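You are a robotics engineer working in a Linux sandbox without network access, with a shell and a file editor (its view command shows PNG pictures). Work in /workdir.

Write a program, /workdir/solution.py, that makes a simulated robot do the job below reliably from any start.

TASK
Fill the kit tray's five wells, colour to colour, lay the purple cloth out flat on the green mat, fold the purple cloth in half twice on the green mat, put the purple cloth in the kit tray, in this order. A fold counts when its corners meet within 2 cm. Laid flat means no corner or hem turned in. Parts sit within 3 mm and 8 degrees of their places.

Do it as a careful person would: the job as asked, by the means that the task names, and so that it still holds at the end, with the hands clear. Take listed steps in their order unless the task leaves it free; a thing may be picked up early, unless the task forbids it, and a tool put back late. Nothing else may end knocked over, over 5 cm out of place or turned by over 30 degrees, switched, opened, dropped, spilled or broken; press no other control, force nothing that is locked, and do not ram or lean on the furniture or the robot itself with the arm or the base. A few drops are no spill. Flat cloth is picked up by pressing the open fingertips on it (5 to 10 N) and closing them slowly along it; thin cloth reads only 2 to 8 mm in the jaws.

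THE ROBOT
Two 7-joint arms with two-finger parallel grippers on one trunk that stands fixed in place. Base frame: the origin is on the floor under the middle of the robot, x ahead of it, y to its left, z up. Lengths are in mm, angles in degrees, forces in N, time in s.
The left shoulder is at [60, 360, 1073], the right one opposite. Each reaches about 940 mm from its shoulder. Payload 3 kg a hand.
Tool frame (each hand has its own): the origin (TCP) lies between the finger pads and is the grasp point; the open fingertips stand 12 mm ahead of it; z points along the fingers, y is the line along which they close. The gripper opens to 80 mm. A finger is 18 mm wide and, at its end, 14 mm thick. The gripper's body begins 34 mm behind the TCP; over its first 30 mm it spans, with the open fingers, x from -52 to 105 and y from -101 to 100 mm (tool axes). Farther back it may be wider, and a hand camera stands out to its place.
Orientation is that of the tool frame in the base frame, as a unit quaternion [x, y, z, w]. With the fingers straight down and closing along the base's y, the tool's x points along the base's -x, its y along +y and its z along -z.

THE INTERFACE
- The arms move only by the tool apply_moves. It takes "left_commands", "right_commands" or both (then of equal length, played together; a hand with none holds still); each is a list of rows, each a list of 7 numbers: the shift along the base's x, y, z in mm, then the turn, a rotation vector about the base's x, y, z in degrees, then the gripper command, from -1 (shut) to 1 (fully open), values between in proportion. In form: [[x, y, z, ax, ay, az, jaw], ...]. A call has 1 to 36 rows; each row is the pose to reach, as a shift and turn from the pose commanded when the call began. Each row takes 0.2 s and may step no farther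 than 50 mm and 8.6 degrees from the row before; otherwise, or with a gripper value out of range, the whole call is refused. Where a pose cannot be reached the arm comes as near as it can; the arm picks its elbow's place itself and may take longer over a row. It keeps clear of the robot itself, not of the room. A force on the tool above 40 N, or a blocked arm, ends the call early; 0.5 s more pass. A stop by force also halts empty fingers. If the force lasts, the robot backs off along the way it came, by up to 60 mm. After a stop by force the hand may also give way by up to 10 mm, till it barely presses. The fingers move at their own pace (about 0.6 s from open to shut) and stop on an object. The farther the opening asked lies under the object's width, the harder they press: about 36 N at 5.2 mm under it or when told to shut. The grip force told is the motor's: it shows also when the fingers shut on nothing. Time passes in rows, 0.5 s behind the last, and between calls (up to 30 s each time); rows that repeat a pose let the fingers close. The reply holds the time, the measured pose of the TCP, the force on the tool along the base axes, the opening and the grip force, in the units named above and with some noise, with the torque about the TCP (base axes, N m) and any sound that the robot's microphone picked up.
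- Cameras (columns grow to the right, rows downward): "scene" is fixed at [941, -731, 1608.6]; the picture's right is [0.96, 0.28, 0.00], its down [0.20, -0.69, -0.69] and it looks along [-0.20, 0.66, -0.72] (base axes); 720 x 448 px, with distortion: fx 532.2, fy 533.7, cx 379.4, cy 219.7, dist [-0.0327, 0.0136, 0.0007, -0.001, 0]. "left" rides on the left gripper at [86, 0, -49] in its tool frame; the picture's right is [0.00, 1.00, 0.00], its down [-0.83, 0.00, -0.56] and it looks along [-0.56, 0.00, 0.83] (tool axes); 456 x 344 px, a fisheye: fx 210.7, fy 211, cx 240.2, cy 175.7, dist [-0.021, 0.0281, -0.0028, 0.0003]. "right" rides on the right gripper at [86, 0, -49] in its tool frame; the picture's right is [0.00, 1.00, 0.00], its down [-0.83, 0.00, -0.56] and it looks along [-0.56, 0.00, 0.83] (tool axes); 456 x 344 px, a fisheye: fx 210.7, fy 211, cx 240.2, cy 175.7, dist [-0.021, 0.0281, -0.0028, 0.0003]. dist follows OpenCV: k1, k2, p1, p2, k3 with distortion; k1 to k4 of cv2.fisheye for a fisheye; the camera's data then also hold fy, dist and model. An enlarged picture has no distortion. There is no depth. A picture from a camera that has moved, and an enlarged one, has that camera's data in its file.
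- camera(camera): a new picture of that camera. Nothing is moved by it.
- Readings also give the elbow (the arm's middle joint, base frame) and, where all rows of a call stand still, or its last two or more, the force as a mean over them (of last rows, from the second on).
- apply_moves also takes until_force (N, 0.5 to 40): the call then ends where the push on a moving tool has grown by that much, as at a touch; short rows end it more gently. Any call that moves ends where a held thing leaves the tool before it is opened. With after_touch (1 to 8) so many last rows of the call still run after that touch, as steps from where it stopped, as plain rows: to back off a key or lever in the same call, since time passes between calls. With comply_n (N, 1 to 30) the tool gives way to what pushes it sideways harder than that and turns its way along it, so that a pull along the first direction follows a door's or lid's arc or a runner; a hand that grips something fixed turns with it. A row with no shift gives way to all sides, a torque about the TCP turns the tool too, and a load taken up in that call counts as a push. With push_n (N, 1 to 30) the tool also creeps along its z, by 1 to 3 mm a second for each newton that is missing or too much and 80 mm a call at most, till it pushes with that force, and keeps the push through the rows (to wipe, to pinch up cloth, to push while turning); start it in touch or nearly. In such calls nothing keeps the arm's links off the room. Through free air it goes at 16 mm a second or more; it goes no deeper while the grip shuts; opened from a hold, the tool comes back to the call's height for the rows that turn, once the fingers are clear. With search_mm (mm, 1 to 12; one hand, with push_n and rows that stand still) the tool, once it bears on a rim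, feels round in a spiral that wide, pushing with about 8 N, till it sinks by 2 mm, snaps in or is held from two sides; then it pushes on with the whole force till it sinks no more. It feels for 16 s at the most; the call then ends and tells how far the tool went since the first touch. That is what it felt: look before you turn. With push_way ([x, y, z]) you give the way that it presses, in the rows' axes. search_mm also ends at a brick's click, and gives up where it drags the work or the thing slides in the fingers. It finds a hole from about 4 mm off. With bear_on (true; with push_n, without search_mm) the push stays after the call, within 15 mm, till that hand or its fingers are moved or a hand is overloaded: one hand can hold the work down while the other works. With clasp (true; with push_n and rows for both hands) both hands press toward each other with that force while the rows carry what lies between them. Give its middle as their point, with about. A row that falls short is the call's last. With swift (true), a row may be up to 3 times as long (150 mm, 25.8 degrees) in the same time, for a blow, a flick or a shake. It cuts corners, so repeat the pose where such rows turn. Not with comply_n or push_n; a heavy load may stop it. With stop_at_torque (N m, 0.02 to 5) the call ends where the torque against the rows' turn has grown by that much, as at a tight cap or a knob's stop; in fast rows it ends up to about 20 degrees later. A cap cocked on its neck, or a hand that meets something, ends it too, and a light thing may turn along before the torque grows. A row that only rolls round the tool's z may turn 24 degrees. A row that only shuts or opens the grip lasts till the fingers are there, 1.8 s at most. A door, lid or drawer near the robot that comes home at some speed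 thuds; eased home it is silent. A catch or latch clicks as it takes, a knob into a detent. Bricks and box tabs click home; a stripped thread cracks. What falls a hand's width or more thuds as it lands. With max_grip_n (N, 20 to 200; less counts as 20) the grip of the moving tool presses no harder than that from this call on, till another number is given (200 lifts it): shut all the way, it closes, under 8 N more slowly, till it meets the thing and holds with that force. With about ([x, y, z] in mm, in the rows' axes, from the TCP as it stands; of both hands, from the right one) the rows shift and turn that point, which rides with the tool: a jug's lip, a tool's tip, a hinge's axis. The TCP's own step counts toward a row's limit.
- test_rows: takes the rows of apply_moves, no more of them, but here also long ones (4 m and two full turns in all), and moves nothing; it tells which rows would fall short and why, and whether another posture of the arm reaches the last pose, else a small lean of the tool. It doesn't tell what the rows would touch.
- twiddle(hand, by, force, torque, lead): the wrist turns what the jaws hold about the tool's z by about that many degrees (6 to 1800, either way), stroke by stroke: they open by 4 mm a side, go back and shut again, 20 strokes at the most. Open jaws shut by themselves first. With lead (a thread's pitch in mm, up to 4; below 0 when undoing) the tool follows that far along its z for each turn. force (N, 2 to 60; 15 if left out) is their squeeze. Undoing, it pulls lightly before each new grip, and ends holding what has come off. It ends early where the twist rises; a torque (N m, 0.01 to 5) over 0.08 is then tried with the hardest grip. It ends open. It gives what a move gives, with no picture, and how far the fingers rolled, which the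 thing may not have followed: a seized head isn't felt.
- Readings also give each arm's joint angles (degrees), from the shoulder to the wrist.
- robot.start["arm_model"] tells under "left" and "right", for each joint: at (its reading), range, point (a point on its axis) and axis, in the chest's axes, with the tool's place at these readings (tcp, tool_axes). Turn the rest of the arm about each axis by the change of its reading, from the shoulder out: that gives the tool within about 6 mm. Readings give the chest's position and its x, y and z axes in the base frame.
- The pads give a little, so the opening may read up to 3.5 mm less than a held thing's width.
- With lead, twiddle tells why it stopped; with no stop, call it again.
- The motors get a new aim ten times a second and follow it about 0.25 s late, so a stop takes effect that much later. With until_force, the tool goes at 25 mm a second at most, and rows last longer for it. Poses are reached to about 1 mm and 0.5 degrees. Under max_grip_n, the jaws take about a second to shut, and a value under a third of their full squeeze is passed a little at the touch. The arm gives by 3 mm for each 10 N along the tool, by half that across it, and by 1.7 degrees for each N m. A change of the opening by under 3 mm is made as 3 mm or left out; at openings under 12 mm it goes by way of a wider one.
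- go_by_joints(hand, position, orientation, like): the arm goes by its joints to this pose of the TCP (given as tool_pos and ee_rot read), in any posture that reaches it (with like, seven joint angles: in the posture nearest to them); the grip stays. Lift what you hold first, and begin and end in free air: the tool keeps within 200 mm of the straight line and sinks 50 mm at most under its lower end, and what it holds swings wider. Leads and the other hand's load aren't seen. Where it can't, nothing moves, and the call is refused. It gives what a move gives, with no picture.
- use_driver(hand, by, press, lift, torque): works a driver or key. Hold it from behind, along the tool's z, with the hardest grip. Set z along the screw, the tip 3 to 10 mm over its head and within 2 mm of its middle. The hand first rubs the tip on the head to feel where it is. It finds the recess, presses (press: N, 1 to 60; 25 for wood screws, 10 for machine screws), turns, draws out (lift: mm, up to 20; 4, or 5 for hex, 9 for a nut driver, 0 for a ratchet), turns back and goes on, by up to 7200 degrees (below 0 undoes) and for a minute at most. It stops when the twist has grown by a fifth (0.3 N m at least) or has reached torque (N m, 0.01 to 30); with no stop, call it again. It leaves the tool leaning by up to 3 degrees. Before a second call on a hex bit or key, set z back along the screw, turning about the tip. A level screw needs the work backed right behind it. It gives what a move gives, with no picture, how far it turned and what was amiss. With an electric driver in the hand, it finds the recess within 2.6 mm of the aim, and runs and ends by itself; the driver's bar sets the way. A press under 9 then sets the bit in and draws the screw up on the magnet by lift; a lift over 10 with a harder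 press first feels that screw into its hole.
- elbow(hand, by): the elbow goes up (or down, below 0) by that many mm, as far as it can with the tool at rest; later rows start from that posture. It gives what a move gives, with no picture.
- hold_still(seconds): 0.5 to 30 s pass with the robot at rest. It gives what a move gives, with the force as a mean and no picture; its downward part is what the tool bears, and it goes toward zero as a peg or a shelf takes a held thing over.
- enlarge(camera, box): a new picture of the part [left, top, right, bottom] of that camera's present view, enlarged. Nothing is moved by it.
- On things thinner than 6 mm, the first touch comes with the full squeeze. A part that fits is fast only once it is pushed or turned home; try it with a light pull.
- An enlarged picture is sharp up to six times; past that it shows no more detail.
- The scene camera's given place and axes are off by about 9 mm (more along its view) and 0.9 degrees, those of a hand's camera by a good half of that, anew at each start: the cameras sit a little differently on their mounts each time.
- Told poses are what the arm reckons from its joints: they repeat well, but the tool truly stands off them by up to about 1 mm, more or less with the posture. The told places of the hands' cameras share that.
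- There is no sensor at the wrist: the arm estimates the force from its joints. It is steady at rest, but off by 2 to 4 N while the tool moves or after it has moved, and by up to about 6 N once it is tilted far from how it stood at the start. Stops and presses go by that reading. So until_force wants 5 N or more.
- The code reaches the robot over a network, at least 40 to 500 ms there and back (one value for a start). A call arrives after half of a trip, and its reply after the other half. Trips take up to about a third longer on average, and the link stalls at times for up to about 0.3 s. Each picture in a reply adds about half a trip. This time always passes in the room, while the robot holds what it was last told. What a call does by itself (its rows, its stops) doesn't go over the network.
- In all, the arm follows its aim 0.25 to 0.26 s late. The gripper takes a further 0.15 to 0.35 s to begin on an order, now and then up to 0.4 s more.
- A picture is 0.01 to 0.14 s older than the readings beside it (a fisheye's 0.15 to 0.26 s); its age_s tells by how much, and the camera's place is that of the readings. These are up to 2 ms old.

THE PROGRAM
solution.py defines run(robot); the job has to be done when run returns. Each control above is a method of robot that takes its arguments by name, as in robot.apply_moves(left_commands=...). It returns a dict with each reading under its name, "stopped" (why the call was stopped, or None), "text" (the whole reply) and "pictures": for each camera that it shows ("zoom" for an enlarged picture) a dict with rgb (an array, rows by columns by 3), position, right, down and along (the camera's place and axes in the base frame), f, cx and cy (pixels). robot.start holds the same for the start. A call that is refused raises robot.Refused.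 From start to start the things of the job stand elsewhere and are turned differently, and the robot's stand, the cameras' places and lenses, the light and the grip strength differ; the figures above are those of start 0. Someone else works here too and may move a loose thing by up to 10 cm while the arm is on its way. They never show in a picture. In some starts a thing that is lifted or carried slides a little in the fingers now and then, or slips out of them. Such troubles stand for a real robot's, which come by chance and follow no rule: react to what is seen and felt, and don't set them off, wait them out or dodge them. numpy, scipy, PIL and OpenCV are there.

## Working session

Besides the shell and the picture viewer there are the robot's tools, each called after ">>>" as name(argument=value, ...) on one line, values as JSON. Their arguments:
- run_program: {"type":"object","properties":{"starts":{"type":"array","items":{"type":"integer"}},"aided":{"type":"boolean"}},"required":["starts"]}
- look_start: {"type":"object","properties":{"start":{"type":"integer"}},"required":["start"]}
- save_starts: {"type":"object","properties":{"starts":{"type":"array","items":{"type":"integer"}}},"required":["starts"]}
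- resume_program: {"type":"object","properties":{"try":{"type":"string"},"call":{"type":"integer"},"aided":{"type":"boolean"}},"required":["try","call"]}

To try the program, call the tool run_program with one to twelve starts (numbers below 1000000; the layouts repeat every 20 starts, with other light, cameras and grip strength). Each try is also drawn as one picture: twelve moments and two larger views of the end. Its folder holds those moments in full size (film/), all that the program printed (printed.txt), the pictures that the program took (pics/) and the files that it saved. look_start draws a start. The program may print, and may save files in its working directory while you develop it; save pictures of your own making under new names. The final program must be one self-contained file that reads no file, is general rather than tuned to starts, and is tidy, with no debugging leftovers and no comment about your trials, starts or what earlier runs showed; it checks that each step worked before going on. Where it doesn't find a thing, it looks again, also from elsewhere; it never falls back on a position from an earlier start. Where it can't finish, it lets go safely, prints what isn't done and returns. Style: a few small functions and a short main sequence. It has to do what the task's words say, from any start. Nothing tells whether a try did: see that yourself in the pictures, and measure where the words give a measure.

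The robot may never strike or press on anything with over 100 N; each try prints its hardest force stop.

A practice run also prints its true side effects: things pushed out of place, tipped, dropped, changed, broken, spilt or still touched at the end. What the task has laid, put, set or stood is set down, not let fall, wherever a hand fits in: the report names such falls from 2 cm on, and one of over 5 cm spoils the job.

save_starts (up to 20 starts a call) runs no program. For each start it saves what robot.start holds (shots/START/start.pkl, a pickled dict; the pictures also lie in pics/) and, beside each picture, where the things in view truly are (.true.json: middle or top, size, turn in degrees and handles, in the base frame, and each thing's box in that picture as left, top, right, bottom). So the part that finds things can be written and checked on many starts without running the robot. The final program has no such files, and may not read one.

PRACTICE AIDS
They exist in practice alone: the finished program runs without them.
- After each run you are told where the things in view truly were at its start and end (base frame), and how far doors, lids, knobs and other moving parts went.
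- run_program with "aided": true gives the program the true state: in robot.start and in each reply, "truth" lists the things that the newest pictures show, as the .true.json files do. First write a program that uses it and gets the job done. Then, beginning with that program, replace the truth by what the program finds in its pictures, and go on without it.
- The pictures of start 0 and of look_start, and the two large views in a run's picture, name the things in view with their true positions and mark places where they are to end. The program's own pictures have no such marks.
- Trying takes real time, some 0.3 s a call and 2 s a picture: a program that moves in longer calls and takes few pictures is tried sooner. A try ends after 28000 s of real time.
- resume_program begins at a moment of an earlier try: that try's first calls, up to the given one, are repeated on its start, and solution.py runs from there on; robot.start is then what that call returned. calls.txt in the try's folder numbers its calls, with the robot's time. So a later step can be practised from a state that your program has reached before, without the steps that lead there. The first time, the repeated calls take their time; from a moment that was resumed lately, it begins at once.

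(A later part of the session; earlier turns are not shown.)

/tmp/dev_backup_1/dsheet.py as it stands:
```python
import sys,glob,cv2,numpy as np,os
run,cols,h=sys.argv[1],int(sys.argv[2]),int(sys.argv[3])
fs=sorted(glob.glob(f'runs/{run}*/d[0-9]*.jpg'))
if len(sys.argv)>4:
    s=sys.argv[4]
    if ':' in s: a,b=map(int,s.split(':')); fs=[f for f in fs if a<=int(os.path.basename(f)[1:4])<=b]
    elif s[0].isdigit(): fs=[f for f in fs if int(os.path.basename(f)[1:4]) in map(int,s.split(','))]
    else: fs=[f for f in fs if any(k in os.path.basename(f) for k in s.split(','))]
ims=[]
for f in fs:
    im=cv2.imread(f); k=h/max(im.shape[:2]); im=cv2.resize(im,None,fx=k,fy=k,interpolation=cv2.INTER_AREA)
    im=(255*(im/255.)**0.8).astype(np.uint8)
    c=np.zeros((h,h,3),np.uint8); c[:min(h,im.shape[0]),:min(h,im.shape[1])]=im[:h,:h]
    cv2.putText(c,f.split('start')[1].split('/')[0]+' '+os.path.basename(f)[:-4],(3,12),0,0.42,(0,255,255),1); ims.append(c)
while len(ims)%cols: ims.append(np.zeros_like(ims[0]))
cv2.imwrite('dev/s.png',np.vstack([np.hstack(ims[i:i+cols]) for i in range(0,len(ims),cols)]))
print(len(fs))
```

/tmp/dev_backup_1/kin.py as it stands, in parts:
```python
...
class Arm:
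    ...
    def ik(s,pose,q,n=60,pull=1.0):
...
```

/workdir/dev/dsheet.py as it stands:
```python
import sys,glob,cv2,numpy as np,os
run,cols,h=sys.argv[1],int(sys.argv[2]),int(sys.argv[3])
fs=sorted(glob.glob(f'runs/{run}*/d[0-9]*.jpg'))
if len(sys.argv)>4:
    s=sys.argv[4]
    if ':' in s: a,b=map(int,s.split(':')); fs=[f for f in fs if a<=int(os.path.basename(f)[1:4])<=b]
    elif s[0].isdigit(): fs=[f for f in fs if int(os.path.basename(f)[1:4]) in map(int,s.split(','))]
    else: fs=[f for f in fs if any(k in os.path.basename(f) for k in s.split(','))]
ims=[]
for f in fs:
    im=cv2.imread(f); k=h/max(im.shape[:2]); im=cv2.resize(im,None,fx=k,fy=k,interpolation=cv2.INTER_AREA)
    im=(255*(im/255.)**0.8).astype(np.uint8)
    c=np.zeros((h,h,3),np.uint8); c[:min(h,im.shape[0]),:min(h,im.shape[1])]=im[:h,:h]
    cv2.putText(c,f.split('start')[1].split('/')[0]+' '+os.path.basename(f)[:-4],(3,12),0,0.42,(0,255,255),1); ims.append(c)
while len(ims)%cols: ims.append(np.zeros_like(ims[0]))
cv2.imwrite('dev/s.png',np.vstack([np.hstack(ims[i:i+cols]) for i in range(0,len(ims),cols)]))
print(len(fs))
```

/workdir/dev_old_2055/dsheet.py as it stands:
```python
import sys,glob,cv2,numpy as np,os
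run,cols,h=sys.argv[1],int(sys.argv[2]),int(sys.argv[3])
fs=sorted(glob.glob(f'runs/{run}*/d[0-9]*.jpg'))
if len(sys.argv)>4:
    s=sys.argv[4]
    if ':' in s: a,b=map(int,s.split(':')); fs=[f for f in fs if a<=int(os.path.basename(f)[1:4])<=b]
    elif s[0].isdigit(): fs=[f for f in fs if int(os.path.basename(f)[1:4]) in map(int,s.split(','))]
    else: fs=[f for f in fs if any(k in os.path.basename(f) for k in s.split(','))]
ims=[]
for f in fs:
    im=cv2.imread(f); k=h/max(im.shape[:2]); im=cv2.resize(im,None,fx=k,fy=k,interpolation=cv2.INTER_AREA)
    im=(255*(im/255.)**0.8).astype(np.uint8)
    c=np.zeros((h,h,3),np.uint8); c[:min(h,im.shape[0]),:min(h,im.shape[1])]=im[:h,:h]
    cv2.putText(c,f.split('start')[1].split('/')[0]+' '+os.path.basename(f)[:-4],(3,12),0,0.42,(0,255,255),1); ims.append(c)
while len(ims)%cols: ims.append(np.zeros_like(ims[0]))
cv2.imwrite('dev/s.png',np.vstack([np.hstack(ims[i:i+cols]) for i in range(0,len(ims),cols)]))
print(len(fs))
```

View /workdir/dev/s.png

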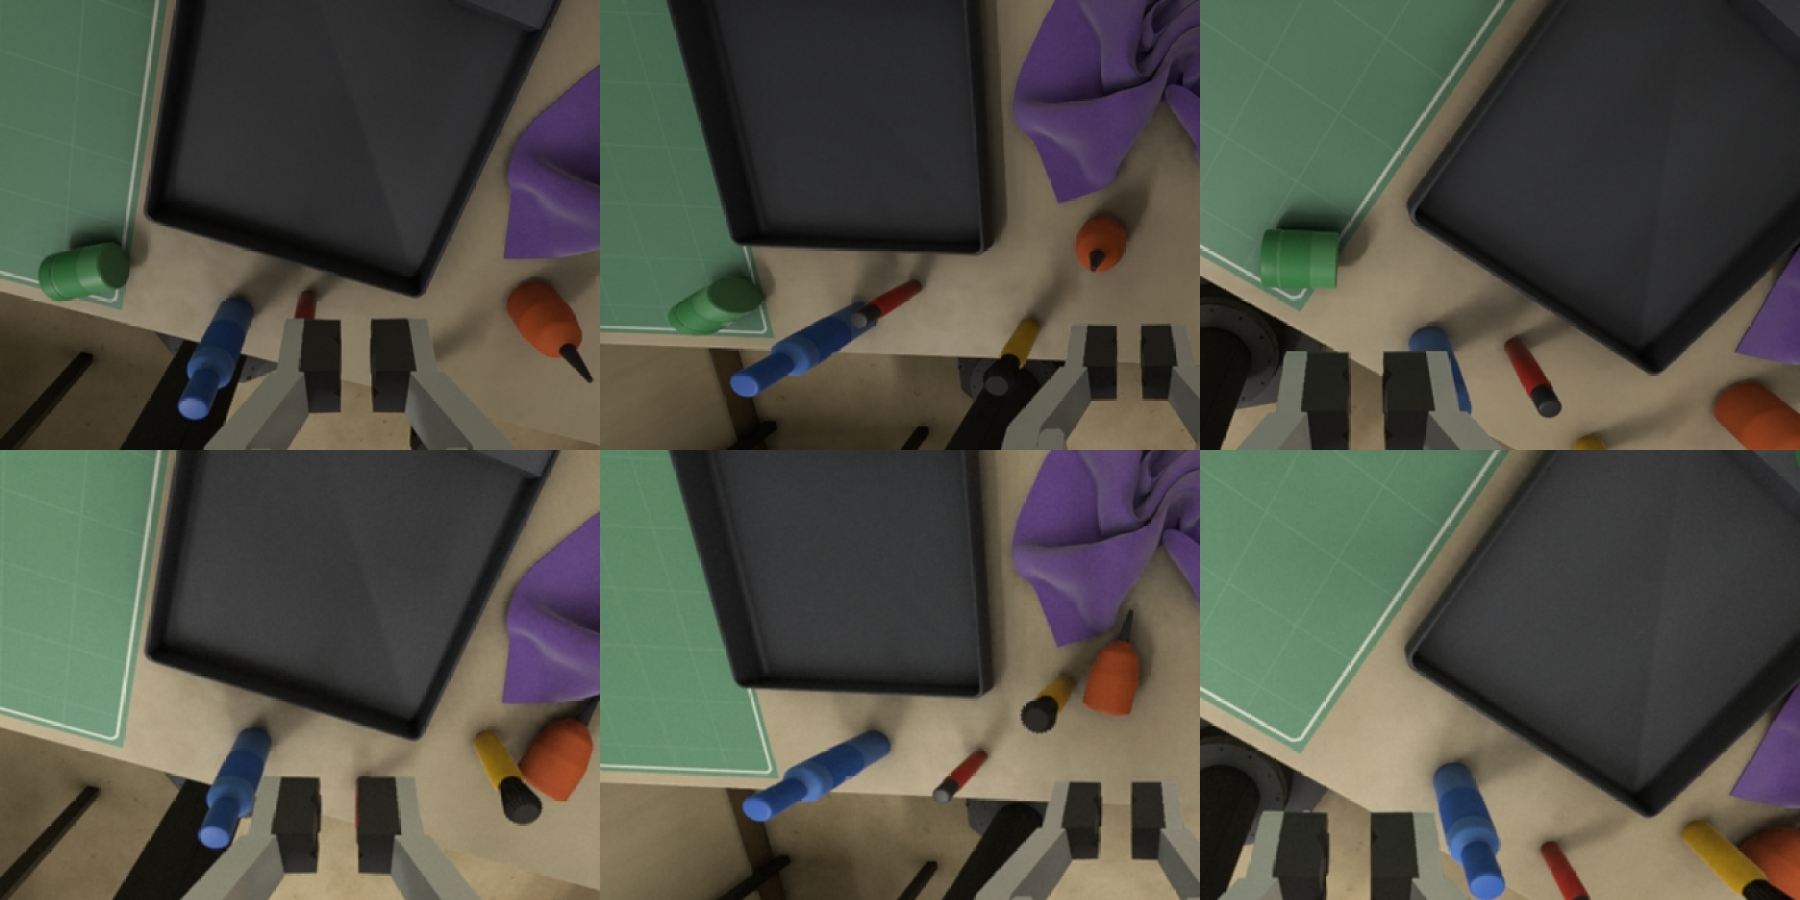

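```bash
cd /workdir/dev && cat > k4.py <<'EOF'
from kin import *
a = Arm("right")
for x, y in ((600,-200),(600,-50),(600,80),(660,80),(720,80),(600,150),(660,150),(620,220)):
    out = np.degrees(np.arctan2(y+360, x-60)); row=[]
    for dh in (-90,-60,-30,0,30):
        q = np.array([out,10,0,110,0,60,-170.]); w=99; E=0
        for t,z,h in [(20,900,0),(0,900,dh/2),(20,860,dh),(40,860,dh),(55,860,dh),(66,860,dh),(66,780,dh)]:
            q,e,m = a.ik(np.array([x,y,z,out+h,t,-180]), q, pull=.4); w=min(w,m); E=max(E,e)
        q2,e2,m2 = a.ik(np.array([x,y,756,out+dh,-24,-180]), [out,10,0,110,0,60,-170.], pull=.4)
        row.append(f"{dh}: up e{E:.0f} m{w:.0f} j6={q[5]:.0f} | lie e{e2:.0f} m{m2:.0f}")
    print(x,y,*row,sep='   ')
EOF
python3 k4.py
```

```text
600   -200   -90: up e0 m36 j6=68 | lie e0 m57   -60: up e0 m36 j6=49 | lie e0 m59   -30: up e0 m32 j6=43 | lie e0 m49   0: up e247 m0 j6=-33 | lie e0 m34   30: up e71 m0 j6=-33 | lie e0 m22
600   -50   -90: up e0 m38 j6=69 | lie e0 m56   -60: up e0 m38 j6=44 | lie e0 m52   -30: up e0 m5 j6=-28 | lie e0 m48   0: up e195 m0 j6=-33 | lie e0 m34   30: up e26 m0 j6=-33 | lie e0 m20
600   80   -90: up e0 m32 j6=75 | lie e0 m45   -60: up e0 m37 j6=42 | lie e0 m39   -30: up e0 m10 j6=-21 | lie e0 m32   0: up e130 m0 j6=-33 | lie e0 m28   30: up e0 m1 j6=-32 | lie e0 m14
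660   80   -90: up e0 m19 j6=83 | lie e0 m36   -60: up e0 m36 j6=44 | lie e0 m24   -30: up e0 m6 j6=-16 | lie e18 m21   0: up e87 m0 j6=-33 | lie e25 m23   30: up e0 m9 j6=-24 | lie e17 m4
720   80   -90: up e29 m5 j6=79 | lie e1 m13   -60: up e0 m29 j6=48 | lie e34 m13   -30: up e0 m21 j6=10 | lie e54 m15   0: up e39 m0 j6=-33 | lie e62 m15   30: up e21 m0 j6=-4 | lie e54 m2
600   150   -90: up e0 m20 j6=83 | lie e0 m37   -60: up e0 m36 j6=44 | lie e0 m25   -30: up e0 m6 j6=-16 | lie e17 m21   0: up e88 m0 j6=-33 | lie e24 m23   30: up e0 m9 j6=-24 | lie e16 m4
660   150   -90: up e25 m1 j6=85 | lie e0 m21   -60: up e0 m30 j6=47 | lie e29 m10   -30: up e0 m19 j6=7 | lie e50 m15   0: up e45 m0 j6=-33 | lie e58 m15   30: up e13 m0 j6=-5 | lie e50 m2
620   220   -90: up e39 m1 j6=84 | lie e12 m18   -60: up e0 m24 j6=49 | lie e42 m13   -30: up e0 m21 j6=8 | lie e64 m15   0: up e26 m0 j6=-33 | lie e73 m15   30: up e44 m0 j6=-2 | lie e65 m2
```

```bash
cd /workdir && python3 dev/dsheet.py '055_start1/../055_start1' 5 360 19,22,25,26,27,31,33,35,36,37,38,39,44,45,46 2>&1 | tail -1; ls runs/055_start1/*.jpg | wc -l
```

```text
38
50
```

View /workdir/dev/s.png

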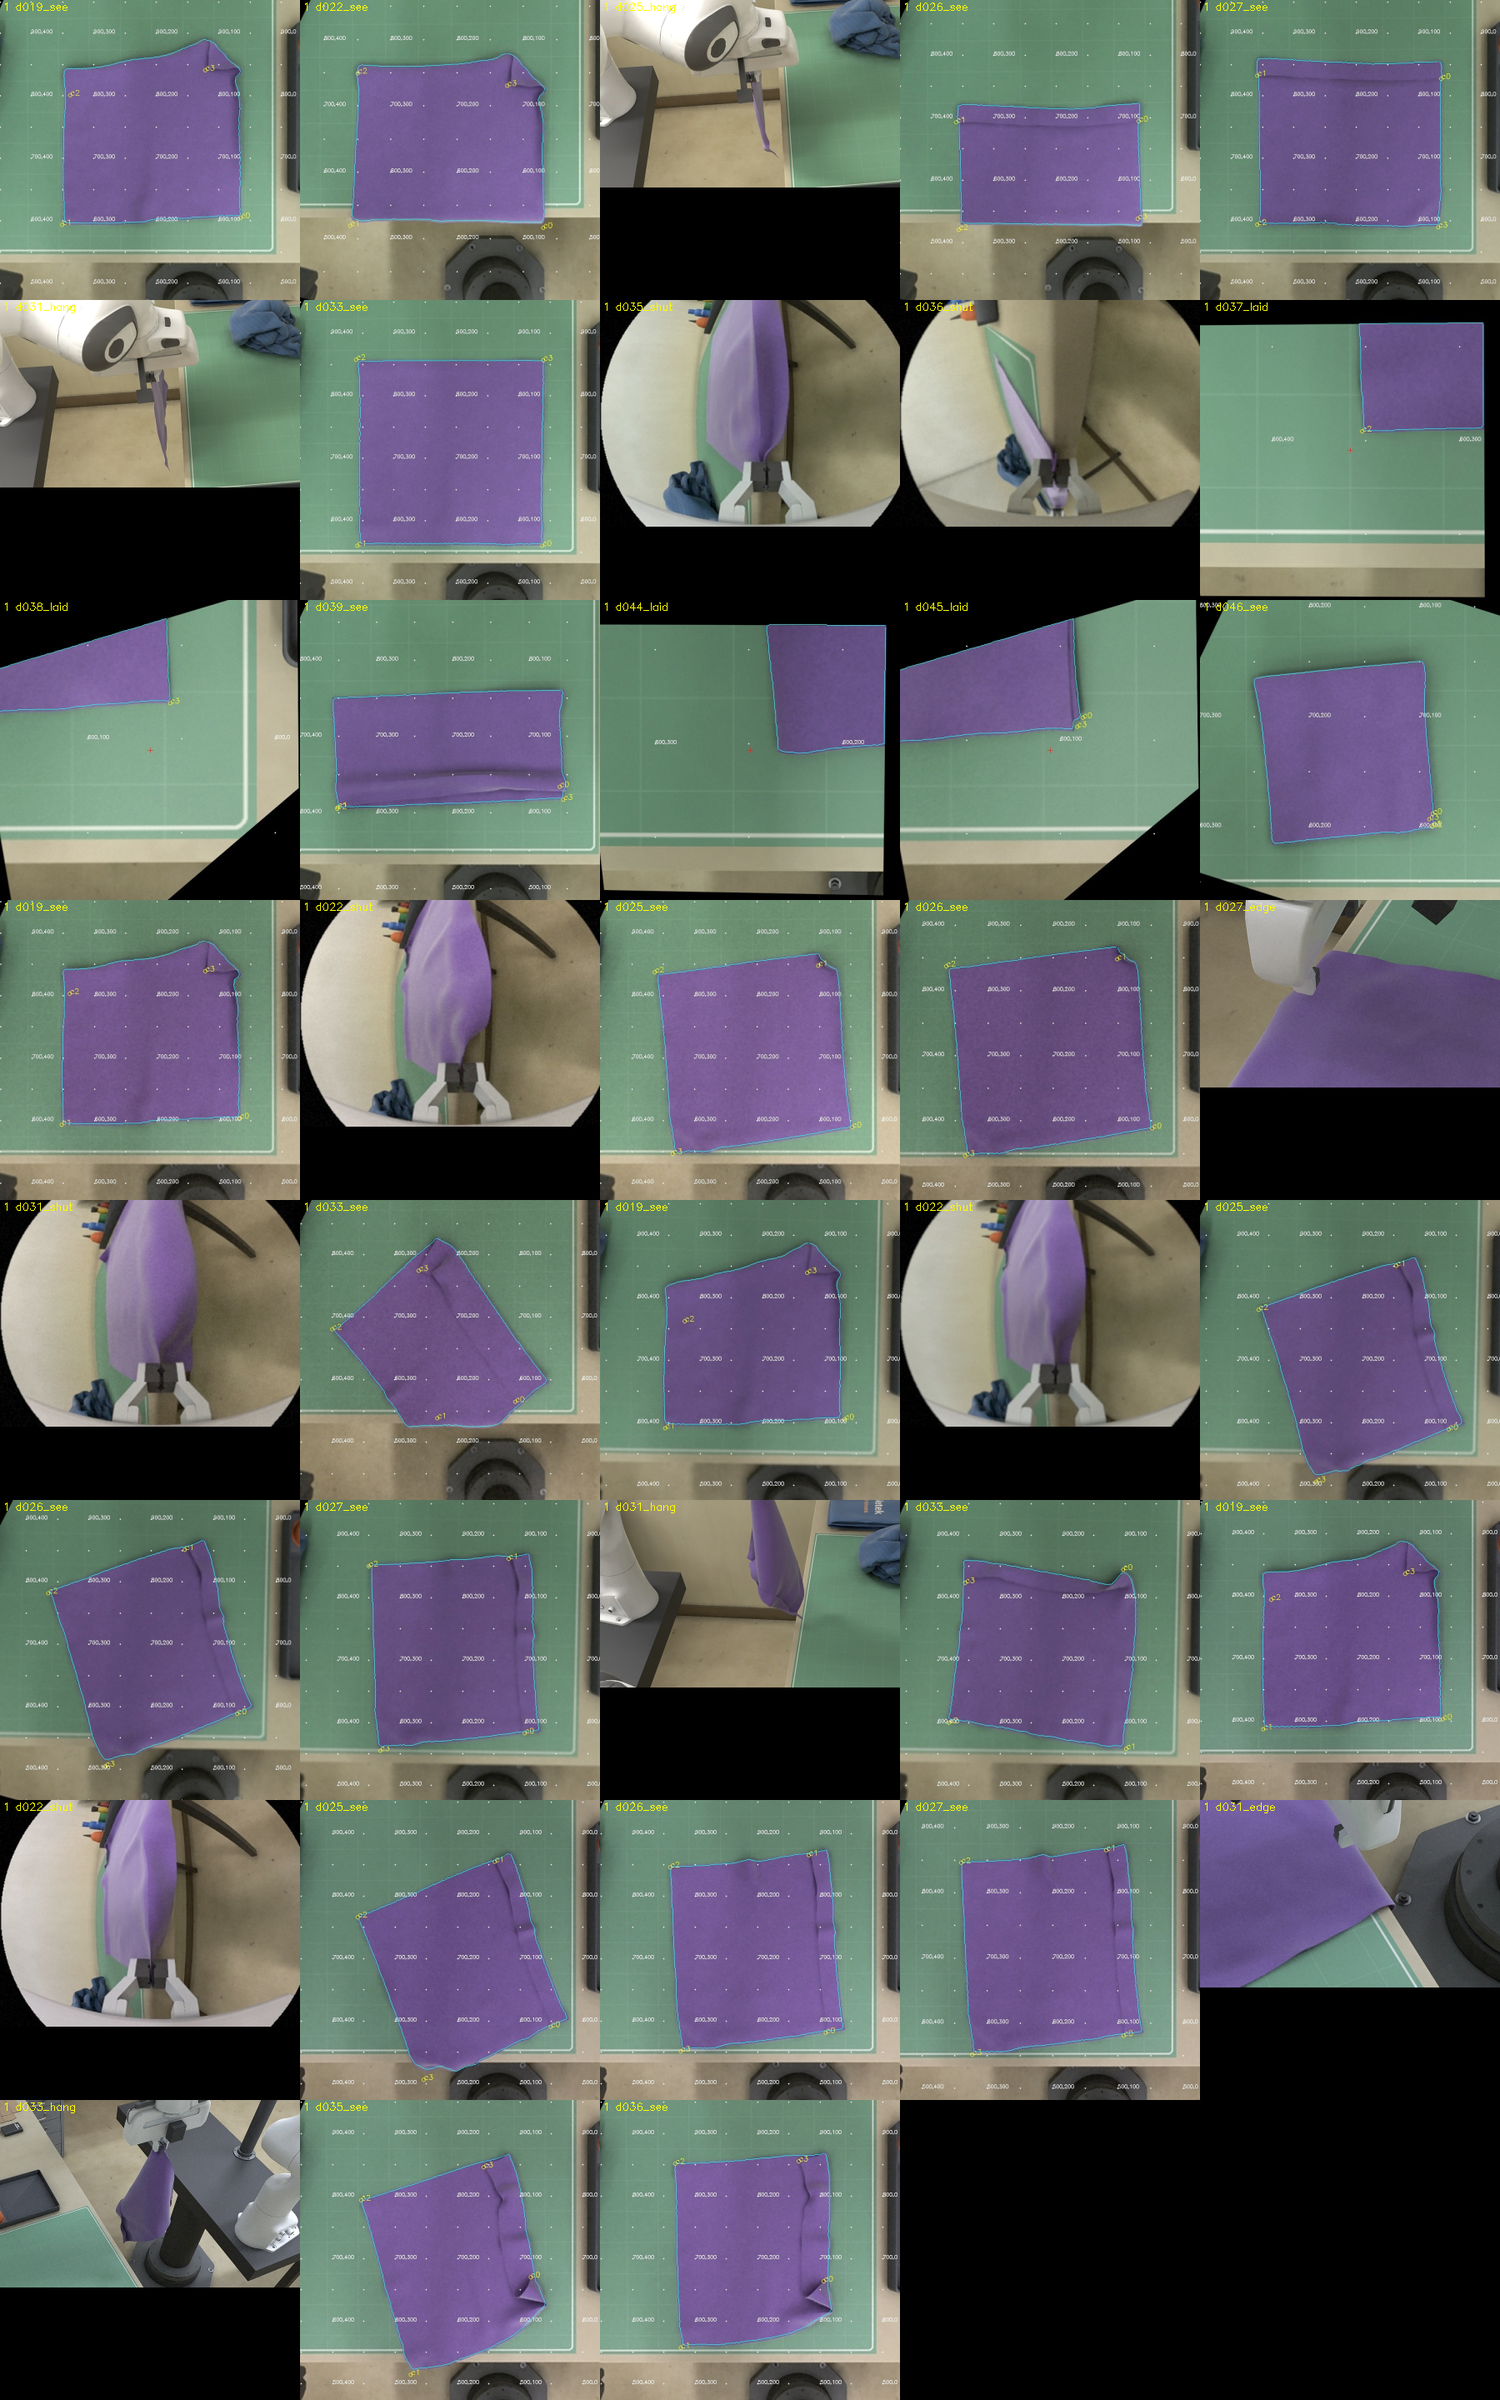

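```bash
cd /workdir && ls dev && wc -l dev/*.py && cat dev/a_base.py
```

```text
a_base.py
b_parts.py
base.py
bot0.py
c.sh
c_cloth.py
c_try.py
chain.py
cl.sh
col.py
col2.py
dsheet.py
fit1.py
held.py
k2.py
k3.py
k4.py
kin.py
lib0.py
m.py
m0.png
m1.pkl
m1.png
m2.png
m3.png
m4.png
m_parts.py
m_r.py
mj
mk.sh
mkres.py
mont.py
off.py
r_tab.py
s.png
s1.png
sheet.py
surv.py
t1.py
t2.py
tmp
tr.py
v.sh
w.sh
z_dev.py
   296 dev/a_base.py
   410 dev/b_parts.py
    63 dev/base.py
    75 dev/bot0.py
   467 dev/c_cloth.py
   169 dev/c_try.py
    35 dev/chain.py
    20 dev/col.py
    15 dev/col2.py
    17 dev/dsheet.py
    58 dev/fit1.py
    32 dev/held.py
    10 dev/k2.py
    18 dev/k3.py
    11 dev/k4.py
    38 dev/kin.py
    46 dev/lib0.py
    12 dev/m.py
     8 dev/m_parts.py
     6 dev/m_r.py
    18 dev/mkres.py
     9 dev/mont.py
    25 dev/off.py
     1 dev/r_tab.py
    19 dev/sheet.py
    19 dev/surv.py
     8 dev/t1.py
    31 dev/t2.py
    15 dev/tr.py
   102 dev/z_dev.py
  2053 total
"""Pack the cleaning kit: five parts into their wells, then the purple cloth laid flat, folded twice and put in."""
from collections import namedtuple

import cv2
import numpy as np
from scipy.ndimage import gaussian_filter1d, map_coordinates, minimum_filter1d
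from scipy.optimize import least_squares
from scipy.spatial.transform import Rotation

HANDS = ("left", "right")
UP = np.array([0.0, 0.0, 1.0])
CAMERA_AHEAD = {"left": 180.0, "right": -180.0}  # the roll that puts a hand's camera on its far side
LOOK_DOWN = 34.0                                 # the tilt at which that camera looks straight down
PARKED = {"left": [520, 560, 1050, 23, 20, 180], "right": [560, -380, 1050, 0, 20, -180]}
UPRIGHT_ARM = [0, 0, 0, 120, 0, 75, -170]        # joint angles of either arm's usual posture


class Trouble(Exception):
    """A step could not be done."""


# ---------------------------------------------------------------- geometry

def unit(v):
    v = np.asarray(v, float)
    return v / np.linalg.norm(v, axis=-1, keepdims=True)


def dist(a, b):
    return np.linalg.norm(np.asarray(a, float) - b, axis=-1)


def wrap(angle):
    return (angle + 180.0) % 360.0 - 180.0


def bearing(v):
    return float(np.degrees(np.arctan2(v[1], v[0])))


def toward(angle):
    return np.stack([np.cos(np.radians(angle)), np.sin(np.radians(angle))], -1)


def at_height(points, z):
    points = np.asarray(points, float)[..., :2]
    return np.concatenate([points, np.full(points.shape[:-1] + (1,), float(z))], -1)


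def raised(pose, rise):
    return np.r_[pose[:2], pose[2] + rise, pose[3:]]


def around(centre, radius):
    """Points on the ball of that radius, to frame a picture."""
    return np.asarray(centre, float) + radius * np.vstack([np.eye(3), -np.eye(3)])


def attitude(heading, tilt, roll):
    """Fingers down, leaning by tilt toward heading, rolled about their own axis."""
    return Rotation.from_euler("ZYZ", [heading, 180.0 - tilt, roll], degrees=True)


class Frame(namedtuple("Frame", "middle yaw size", defaults=[None])):
    """Level axes on the table, and the rectangle of that size round their origin."""

    def place(self, x, y):
        return self.middle + np.multiply.outer(x, toward(self.yaw)) + np.multiply.outer(y, toward(self.yaw + 90))

    def local(self, points):
        return (np.asarray(points)[..., :2] - self.middle) @ toward(self.yaw + np.array([0, 90])).T

    def corners(self):
        """Near right, far right, far left, near left."""
        return self.place(*(np.array([[-1, -1], [1, -1], [1, 1], [-1, 1]]) * self.size / 2).T)

    def border(self, count=30):
        corners = self.corners()
        return np.linspace(corners, np.roll(corners, -1, 0), count, endpoint=False).reshape(-1, 2)


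# ---------------------------------------------------------------- pictures

HUES = {"red": (-14, 13, 0.38), "orange": (11, 29, 0.55), "yellow": (34, 60, 0.56), "green": (90, 175, 0.2),
        "blue": (198, 240, 0.27), "purple": (247, 310, 0.2)}  # hue from, hue to, least saturation
MAT_TINT = np.array([0.68, 1.0, 0.80])


class View:
    """A picture with its camera model; mount corrects the camera's told place, gain its colour cast."""

    def __init__(self, pic, mount, gain):
        self.pic, self.gain = pic, gain
        axes = np.array([pic["right"], pic["down"], pic["along"]], float).T
        self.origin = np.array(pic["position"], float) + axes @ mount[:3]
        self.axes = axes @ Rotation.from_rotvec(mount[3:], degrees=True).as_matrix()
        self.K = np.array([[pic["f"], 0, pic["cx"]], [0, pic.get("fy", pic["f"]), pic["cy"]], [0, 0, 1.0]])
        self.fisheye = pic.get("model") == "fisheye"
        self.lens = np.array(pic.get("dist", np.zeros(5)), float)
        self.size = np.array(np.shape(pic["rgb"])[1::-1])

    def on_plane(self, pixels, z):
        undistort = cv2.fisheye.undistortPoints if self.fisheye else cv2.undistortPoints
        flat = undistort(np.asarray(pixels, float).reshape(-1, 1, 2), self.K, self.lens).reshape(-1, 2)
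        rays = np.c_[flat, np.ones(len(flat))] @ self.axes.T
        return self.origin + rays * (z - self.origin[2]) / np.minimum(rays[:, 2:], -1e-3)

    def pixels(self, points):
        local = (np.asarray(points, float) - self.origin) @ self.axes
        flat = local[..., :2] / np.maximum(local[..., 2:], 1e-3)
        r = np.maximum(np.linalg.norm(flat, axis=-1, keepdims=True), 1e-9)
        if self.fisheye:
            a = np.arctan(r)
            flat = flat * a * (1 + sum(k * a ** (2 * i + 2) for i, k in enumerate(self.lens))) / r
        else:
            flat = flat * (1 + self.lens[0] * r ** 2 + self.lens[1] * r ** 4)
        return flat * np.diag(self.K)[:2] + self.K[:2, 2]

    def sample(self, image, points):
        """The values of image where those points show."""
        px = self.pixels(points)
        return map_coordinates(image.astype(np.float32), [px[..., 1], px[..., 0]], order=1)

    def colours(self, blur=0.8):
        rgb = np.asarray(self.pic["rgb"], np.float32) * np.float32(self.gain / 255)
        return cv2.GaussianBlur(rgb, (0, 0), blur) + 1e-3

    def mask(self, colour):
        """Where that colour shows; "mat" and "pot" are the bluer and the purer green."""
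        rgb = self.colours(1.3 if colour in ("mat", "pot") else 0.8)
        hue, saturation, value = cv2.split(cv2.cvtColor(rgb, cv2.COLOR_RGB2HSV))
        low, high, least = HUES.get(colour, HUES["green"])
        mask = ((hue - low) % 360 < high - low) & (saturation > least) & (saturation * value > 0.035)
        if colour in ("mat", "pot"):
            mask &= (rgb[..., 2] < 0.93 * MAT_TINT[2] * rgb[..., 1]) == (colour == "pot")
        return mask.astype(np.uint8)


def blobs(mask, least=20):
    """The connected patches of a mask, largest first."""
    count, labels, stats, _ = cv2.connectedComponentsWithStats(mask)
    order = sorted(range(1, count), key=lambda k: -stats[k, cv2.CC_STAT_AREA])
    return [(labels == k).astype(np.uint8) for k in order if stats[k, cv2.CC_STAT_AREA] >= least]


def rim_of(mask):
    contours = cv2.findContours(mask, cv2.RETR_EXTERNAL, cv2.CHAIN_APPROX_NONE)[0]
    return max(contours, key=len)[:, 0].astype(float)


# ---------------------------------------------------------------- the robot

class Rig:
    """The two arms and their cameras. A pose is [x, y, z, heading, tilt, roll, opening]."""

    def __init__(self, robot):
        self.robot, self.reading = robot, robot.start
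        self.angles = {h: self.read_angles(h, np.zeros(3)) for h in HANDS}
        self.opening = {h: float(self.reading[h + "_width"]) for h in HANDS}
        self.mount = {h: np.zeros(6) for h in HANDS}
        self.gain = {h: np.ones(3) for h in HANDS}
        chest = np.array(self.reading["chest position"], float)
        self.shoulder = {h: chest + robot.start["arm_model"][h]["point"][0] for h in HANDS}
        self.lens = {h: self.in_tool_frame(h, robot.start["pictures"][h]) for h in HANDS}
        self.table = 740.0  # a first guess, measured along with the cameras' mounts

    def read_angles(self, hand, near):
        back = self.turn(hand).inv()
        return least_squares(lambda a: np.r_[(attitude(*a) * back).as_rotvec(degrees=True), (a - near) / 30], near).x

    def in_tool_frame(self, hand, pic):
        back = self.turn(hand).inv()
        axes = {k: back.apply(np.array(pic[k], float)) for k in ("right", "down", "along")}
        return dict(pic, position=back.apply(pic["position"] - self.at(hand)), **axes)

    def at(self, hand):
        return np.array(self.reading[hand + "_tool_pos"], float)

    def turn(self, hand):
        return Rotation.from_quat(self.reading[hand + "_ee_rot"])

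    def pose(self, hand):
        return np.r_[self.at(hand), self.angles[hand], self.opening[hand]]

    def width(self, hand):
        return self.reading[hand + "_width"]

    def radial(self, hand, point):
        return bearing(np.asarray(point)[:2] - self.shoulder[hand][:2])

    def spare_reach(self, hand, pose):
        """How much farther the wrist could stretch from the shoulder at this pose."""
        along = attitude(*pose[3:6]).apply(UP)
        out = np.asarray(pose[:3], float) - 207 * along - self.shoulder[hand]
        return 716 - np.linalg.norm(out - 88 * unit(out - (out @ along) * along))

    def rows(self, hand, path):
        back = self.turn(hand).inv()
        return [np.r_[p[:3] - self.at(hand), (attitude(*p[3:6]) * back).as_rotvec(degrees=True),
                      np.clip(p[6] / 40 - 1, -1, 1)].tolist() for p in np.asarray(path, float)]

    def paths(self, ways, step=45.0, rest=0):
        """Rows that take each hand through its waypoints, easing in and out. What a waypoint leaves out stays."""
        knots = {}
        for hand, way in ways.items():
            points = [self.pose(hand)]
            for point in way:
                points.append(np.r_[point, points[-1][len(point):]])
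            knots[hand] = np.array(points)
        legs = [np.diff(points, axis=0) for points in knots.values()]
        cost = np.max([np.maximum(dist(d[:, :3], 0) / step, np.abs(d[:, 3:6]).sum(1) / 7.5) for d in legs], axis=0)
        clock = np.r_[0, np.cumsum(np.maximum(cost, 1e-3))]
        count = int(np.ceil(clock[-1]))
        pace = np.r_[1, 2, np.full(count - 2, 3), 2, 1] if count > 2 else np.ones(count)
        times = np.r_[np.cumsum(pace) / pace.sum(), np.ones(rest)] * clock[-1]
        return {h: np.array([np.interp(times, clock, column) for column in points.T]).T for h, points in knots.items()}

    def can_reach(self, hand, *way):
        path = self.paths({hand: way})[hand]
        rows = self.rows(hand, path[::-(len(path) // 36 + 1)][::-1])
        return "every row is in reach" in self.robot.test_rows(**{hand + "_commands": rows})["text"]

    def play(self, paths, **options):
        """Runs the hands through their rows of poses; tells why they did not get there, if so."""
        for first in range(0, len(next(iter(paths.values()))), 36):
            piece = {h: np.array(path[first:first + 36], float) for h, path in paths.items()}
            commands = {h + "_commands": self.rows(h, path) for h, path in piece.items()}
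            self.reading = self.robot.apply_moves(**commands, **options)
            why = self.reading["stopped"] or next((key for key in self.reading if "out of reach" in key), None)
            for hand, path in piece.items():
                near = min(path[::-1, 3:6], key=lambda a: (attitude(*a) * self.turn(hand).inv()).magnitude())
                self.angles[hand] = self.read_angles(hand, near) if why else path[-1, 3:6]
                self.opening[hand] = path[-1, 6]
            if why:
                return why
        return None

    def move(self, ways, step=45.0, rest=0, **options):
        return self.play(self.paths(ways, step, rest), **options)

    def go(self, hand, *way, **options):
        return self.move({hand: way}, **options)

    def swing(self, hand, pose, posture):
        """Takes a hand through free air to a pose, with its joints as near to that posture as they can be."""
        try:
            self.reading = self.robot.go_by_joints(hand=hand, position=[float(v) for v in pose[:3]], like=posture,
                                                   orientation=attitude(*pose[3:6]).as_quat().tolist())
            self.angles[hand] = self.read_angles(hand, np.array(pose[3:6], float))
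        except self.robot.Refused:
            log("swing refused")  #D
            self.go(hand, pose[:6])

    def park(self, *hands):
        for hand in hands:
            if self.at(hand)[2] < self.table + 160:
                self.go(hand, at_height(self.at(hand), self.table + 170))
            if dist(self.pose(hand)[:6], PARKED[hand]) > 10:
                self.swing(hand, PARKED[hand], UPRIGHT_ARM)

    def jaws(self, hands, opening, rows=4, **options):
        return self.play({h: [np.r_[self.pose(h)[:6], opening]] * rows for h in hands}, **options)

    def view(self, hand, pic):
        return View(pic, self.mount[hand], self.gain[hand])

    def look(self, hand):
        return self.view(hand, self.robot.camera(camera=hand)["pictures"][hand])

    def overview(self):
        return View(self.robot.camera(camera="scene")["pictures"]["scene"], np.zeros(6), np.ones(3))

    def zoom(self, hand, points):
        """An enlarged picture from the hand's camera that takes in those points."""
        lens, turn = self.lens[hand], self.turn(hand)
        axes = {k: turn.apply(lens[k]) for k in ("right", "down", "along")}
        whole = self.view(hand, dict(lens, position=self.at(hand) + turn.apply(lens["position"]), **axes))
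        px = whole.pixels(np.reshape(points, (-1, 3)))
        low = np.clip(px.min(0) - 3, 0, whole.size - 30)
        high = np.clip(px.max(0) + 3, low + 30, whole.size)
        reply = self.robot.enlarge(camera=hand, box=[int(v) for v in (*low, *high)])
        return self.view(hand, reply["pictures"]["zoom"])

    def eye_pose(self, hand, eye, heading, tilt=LOOK_DOWN):
        """The pose that brings the hand's camera to that place."""
        angles = [heading, tilt, CAMERA_AHEAD[hand]]
        return np.r_[eye - attitude(*angles).apply(self.lens[hand]["position"]), angles]

    def balance(self, hand):
        """Takes the colour cast out of a camera's pictures by the mat's green."""
        self.gain[hand] = np.ones(3)
        view = self.look(hand)
        green = view.colours()[view.mask("green") > 0]
        if len(green) > 2000:
            self.gain[hand] = MAT_TINT / np.median(green / green[:, 1:2], axis=0)
```

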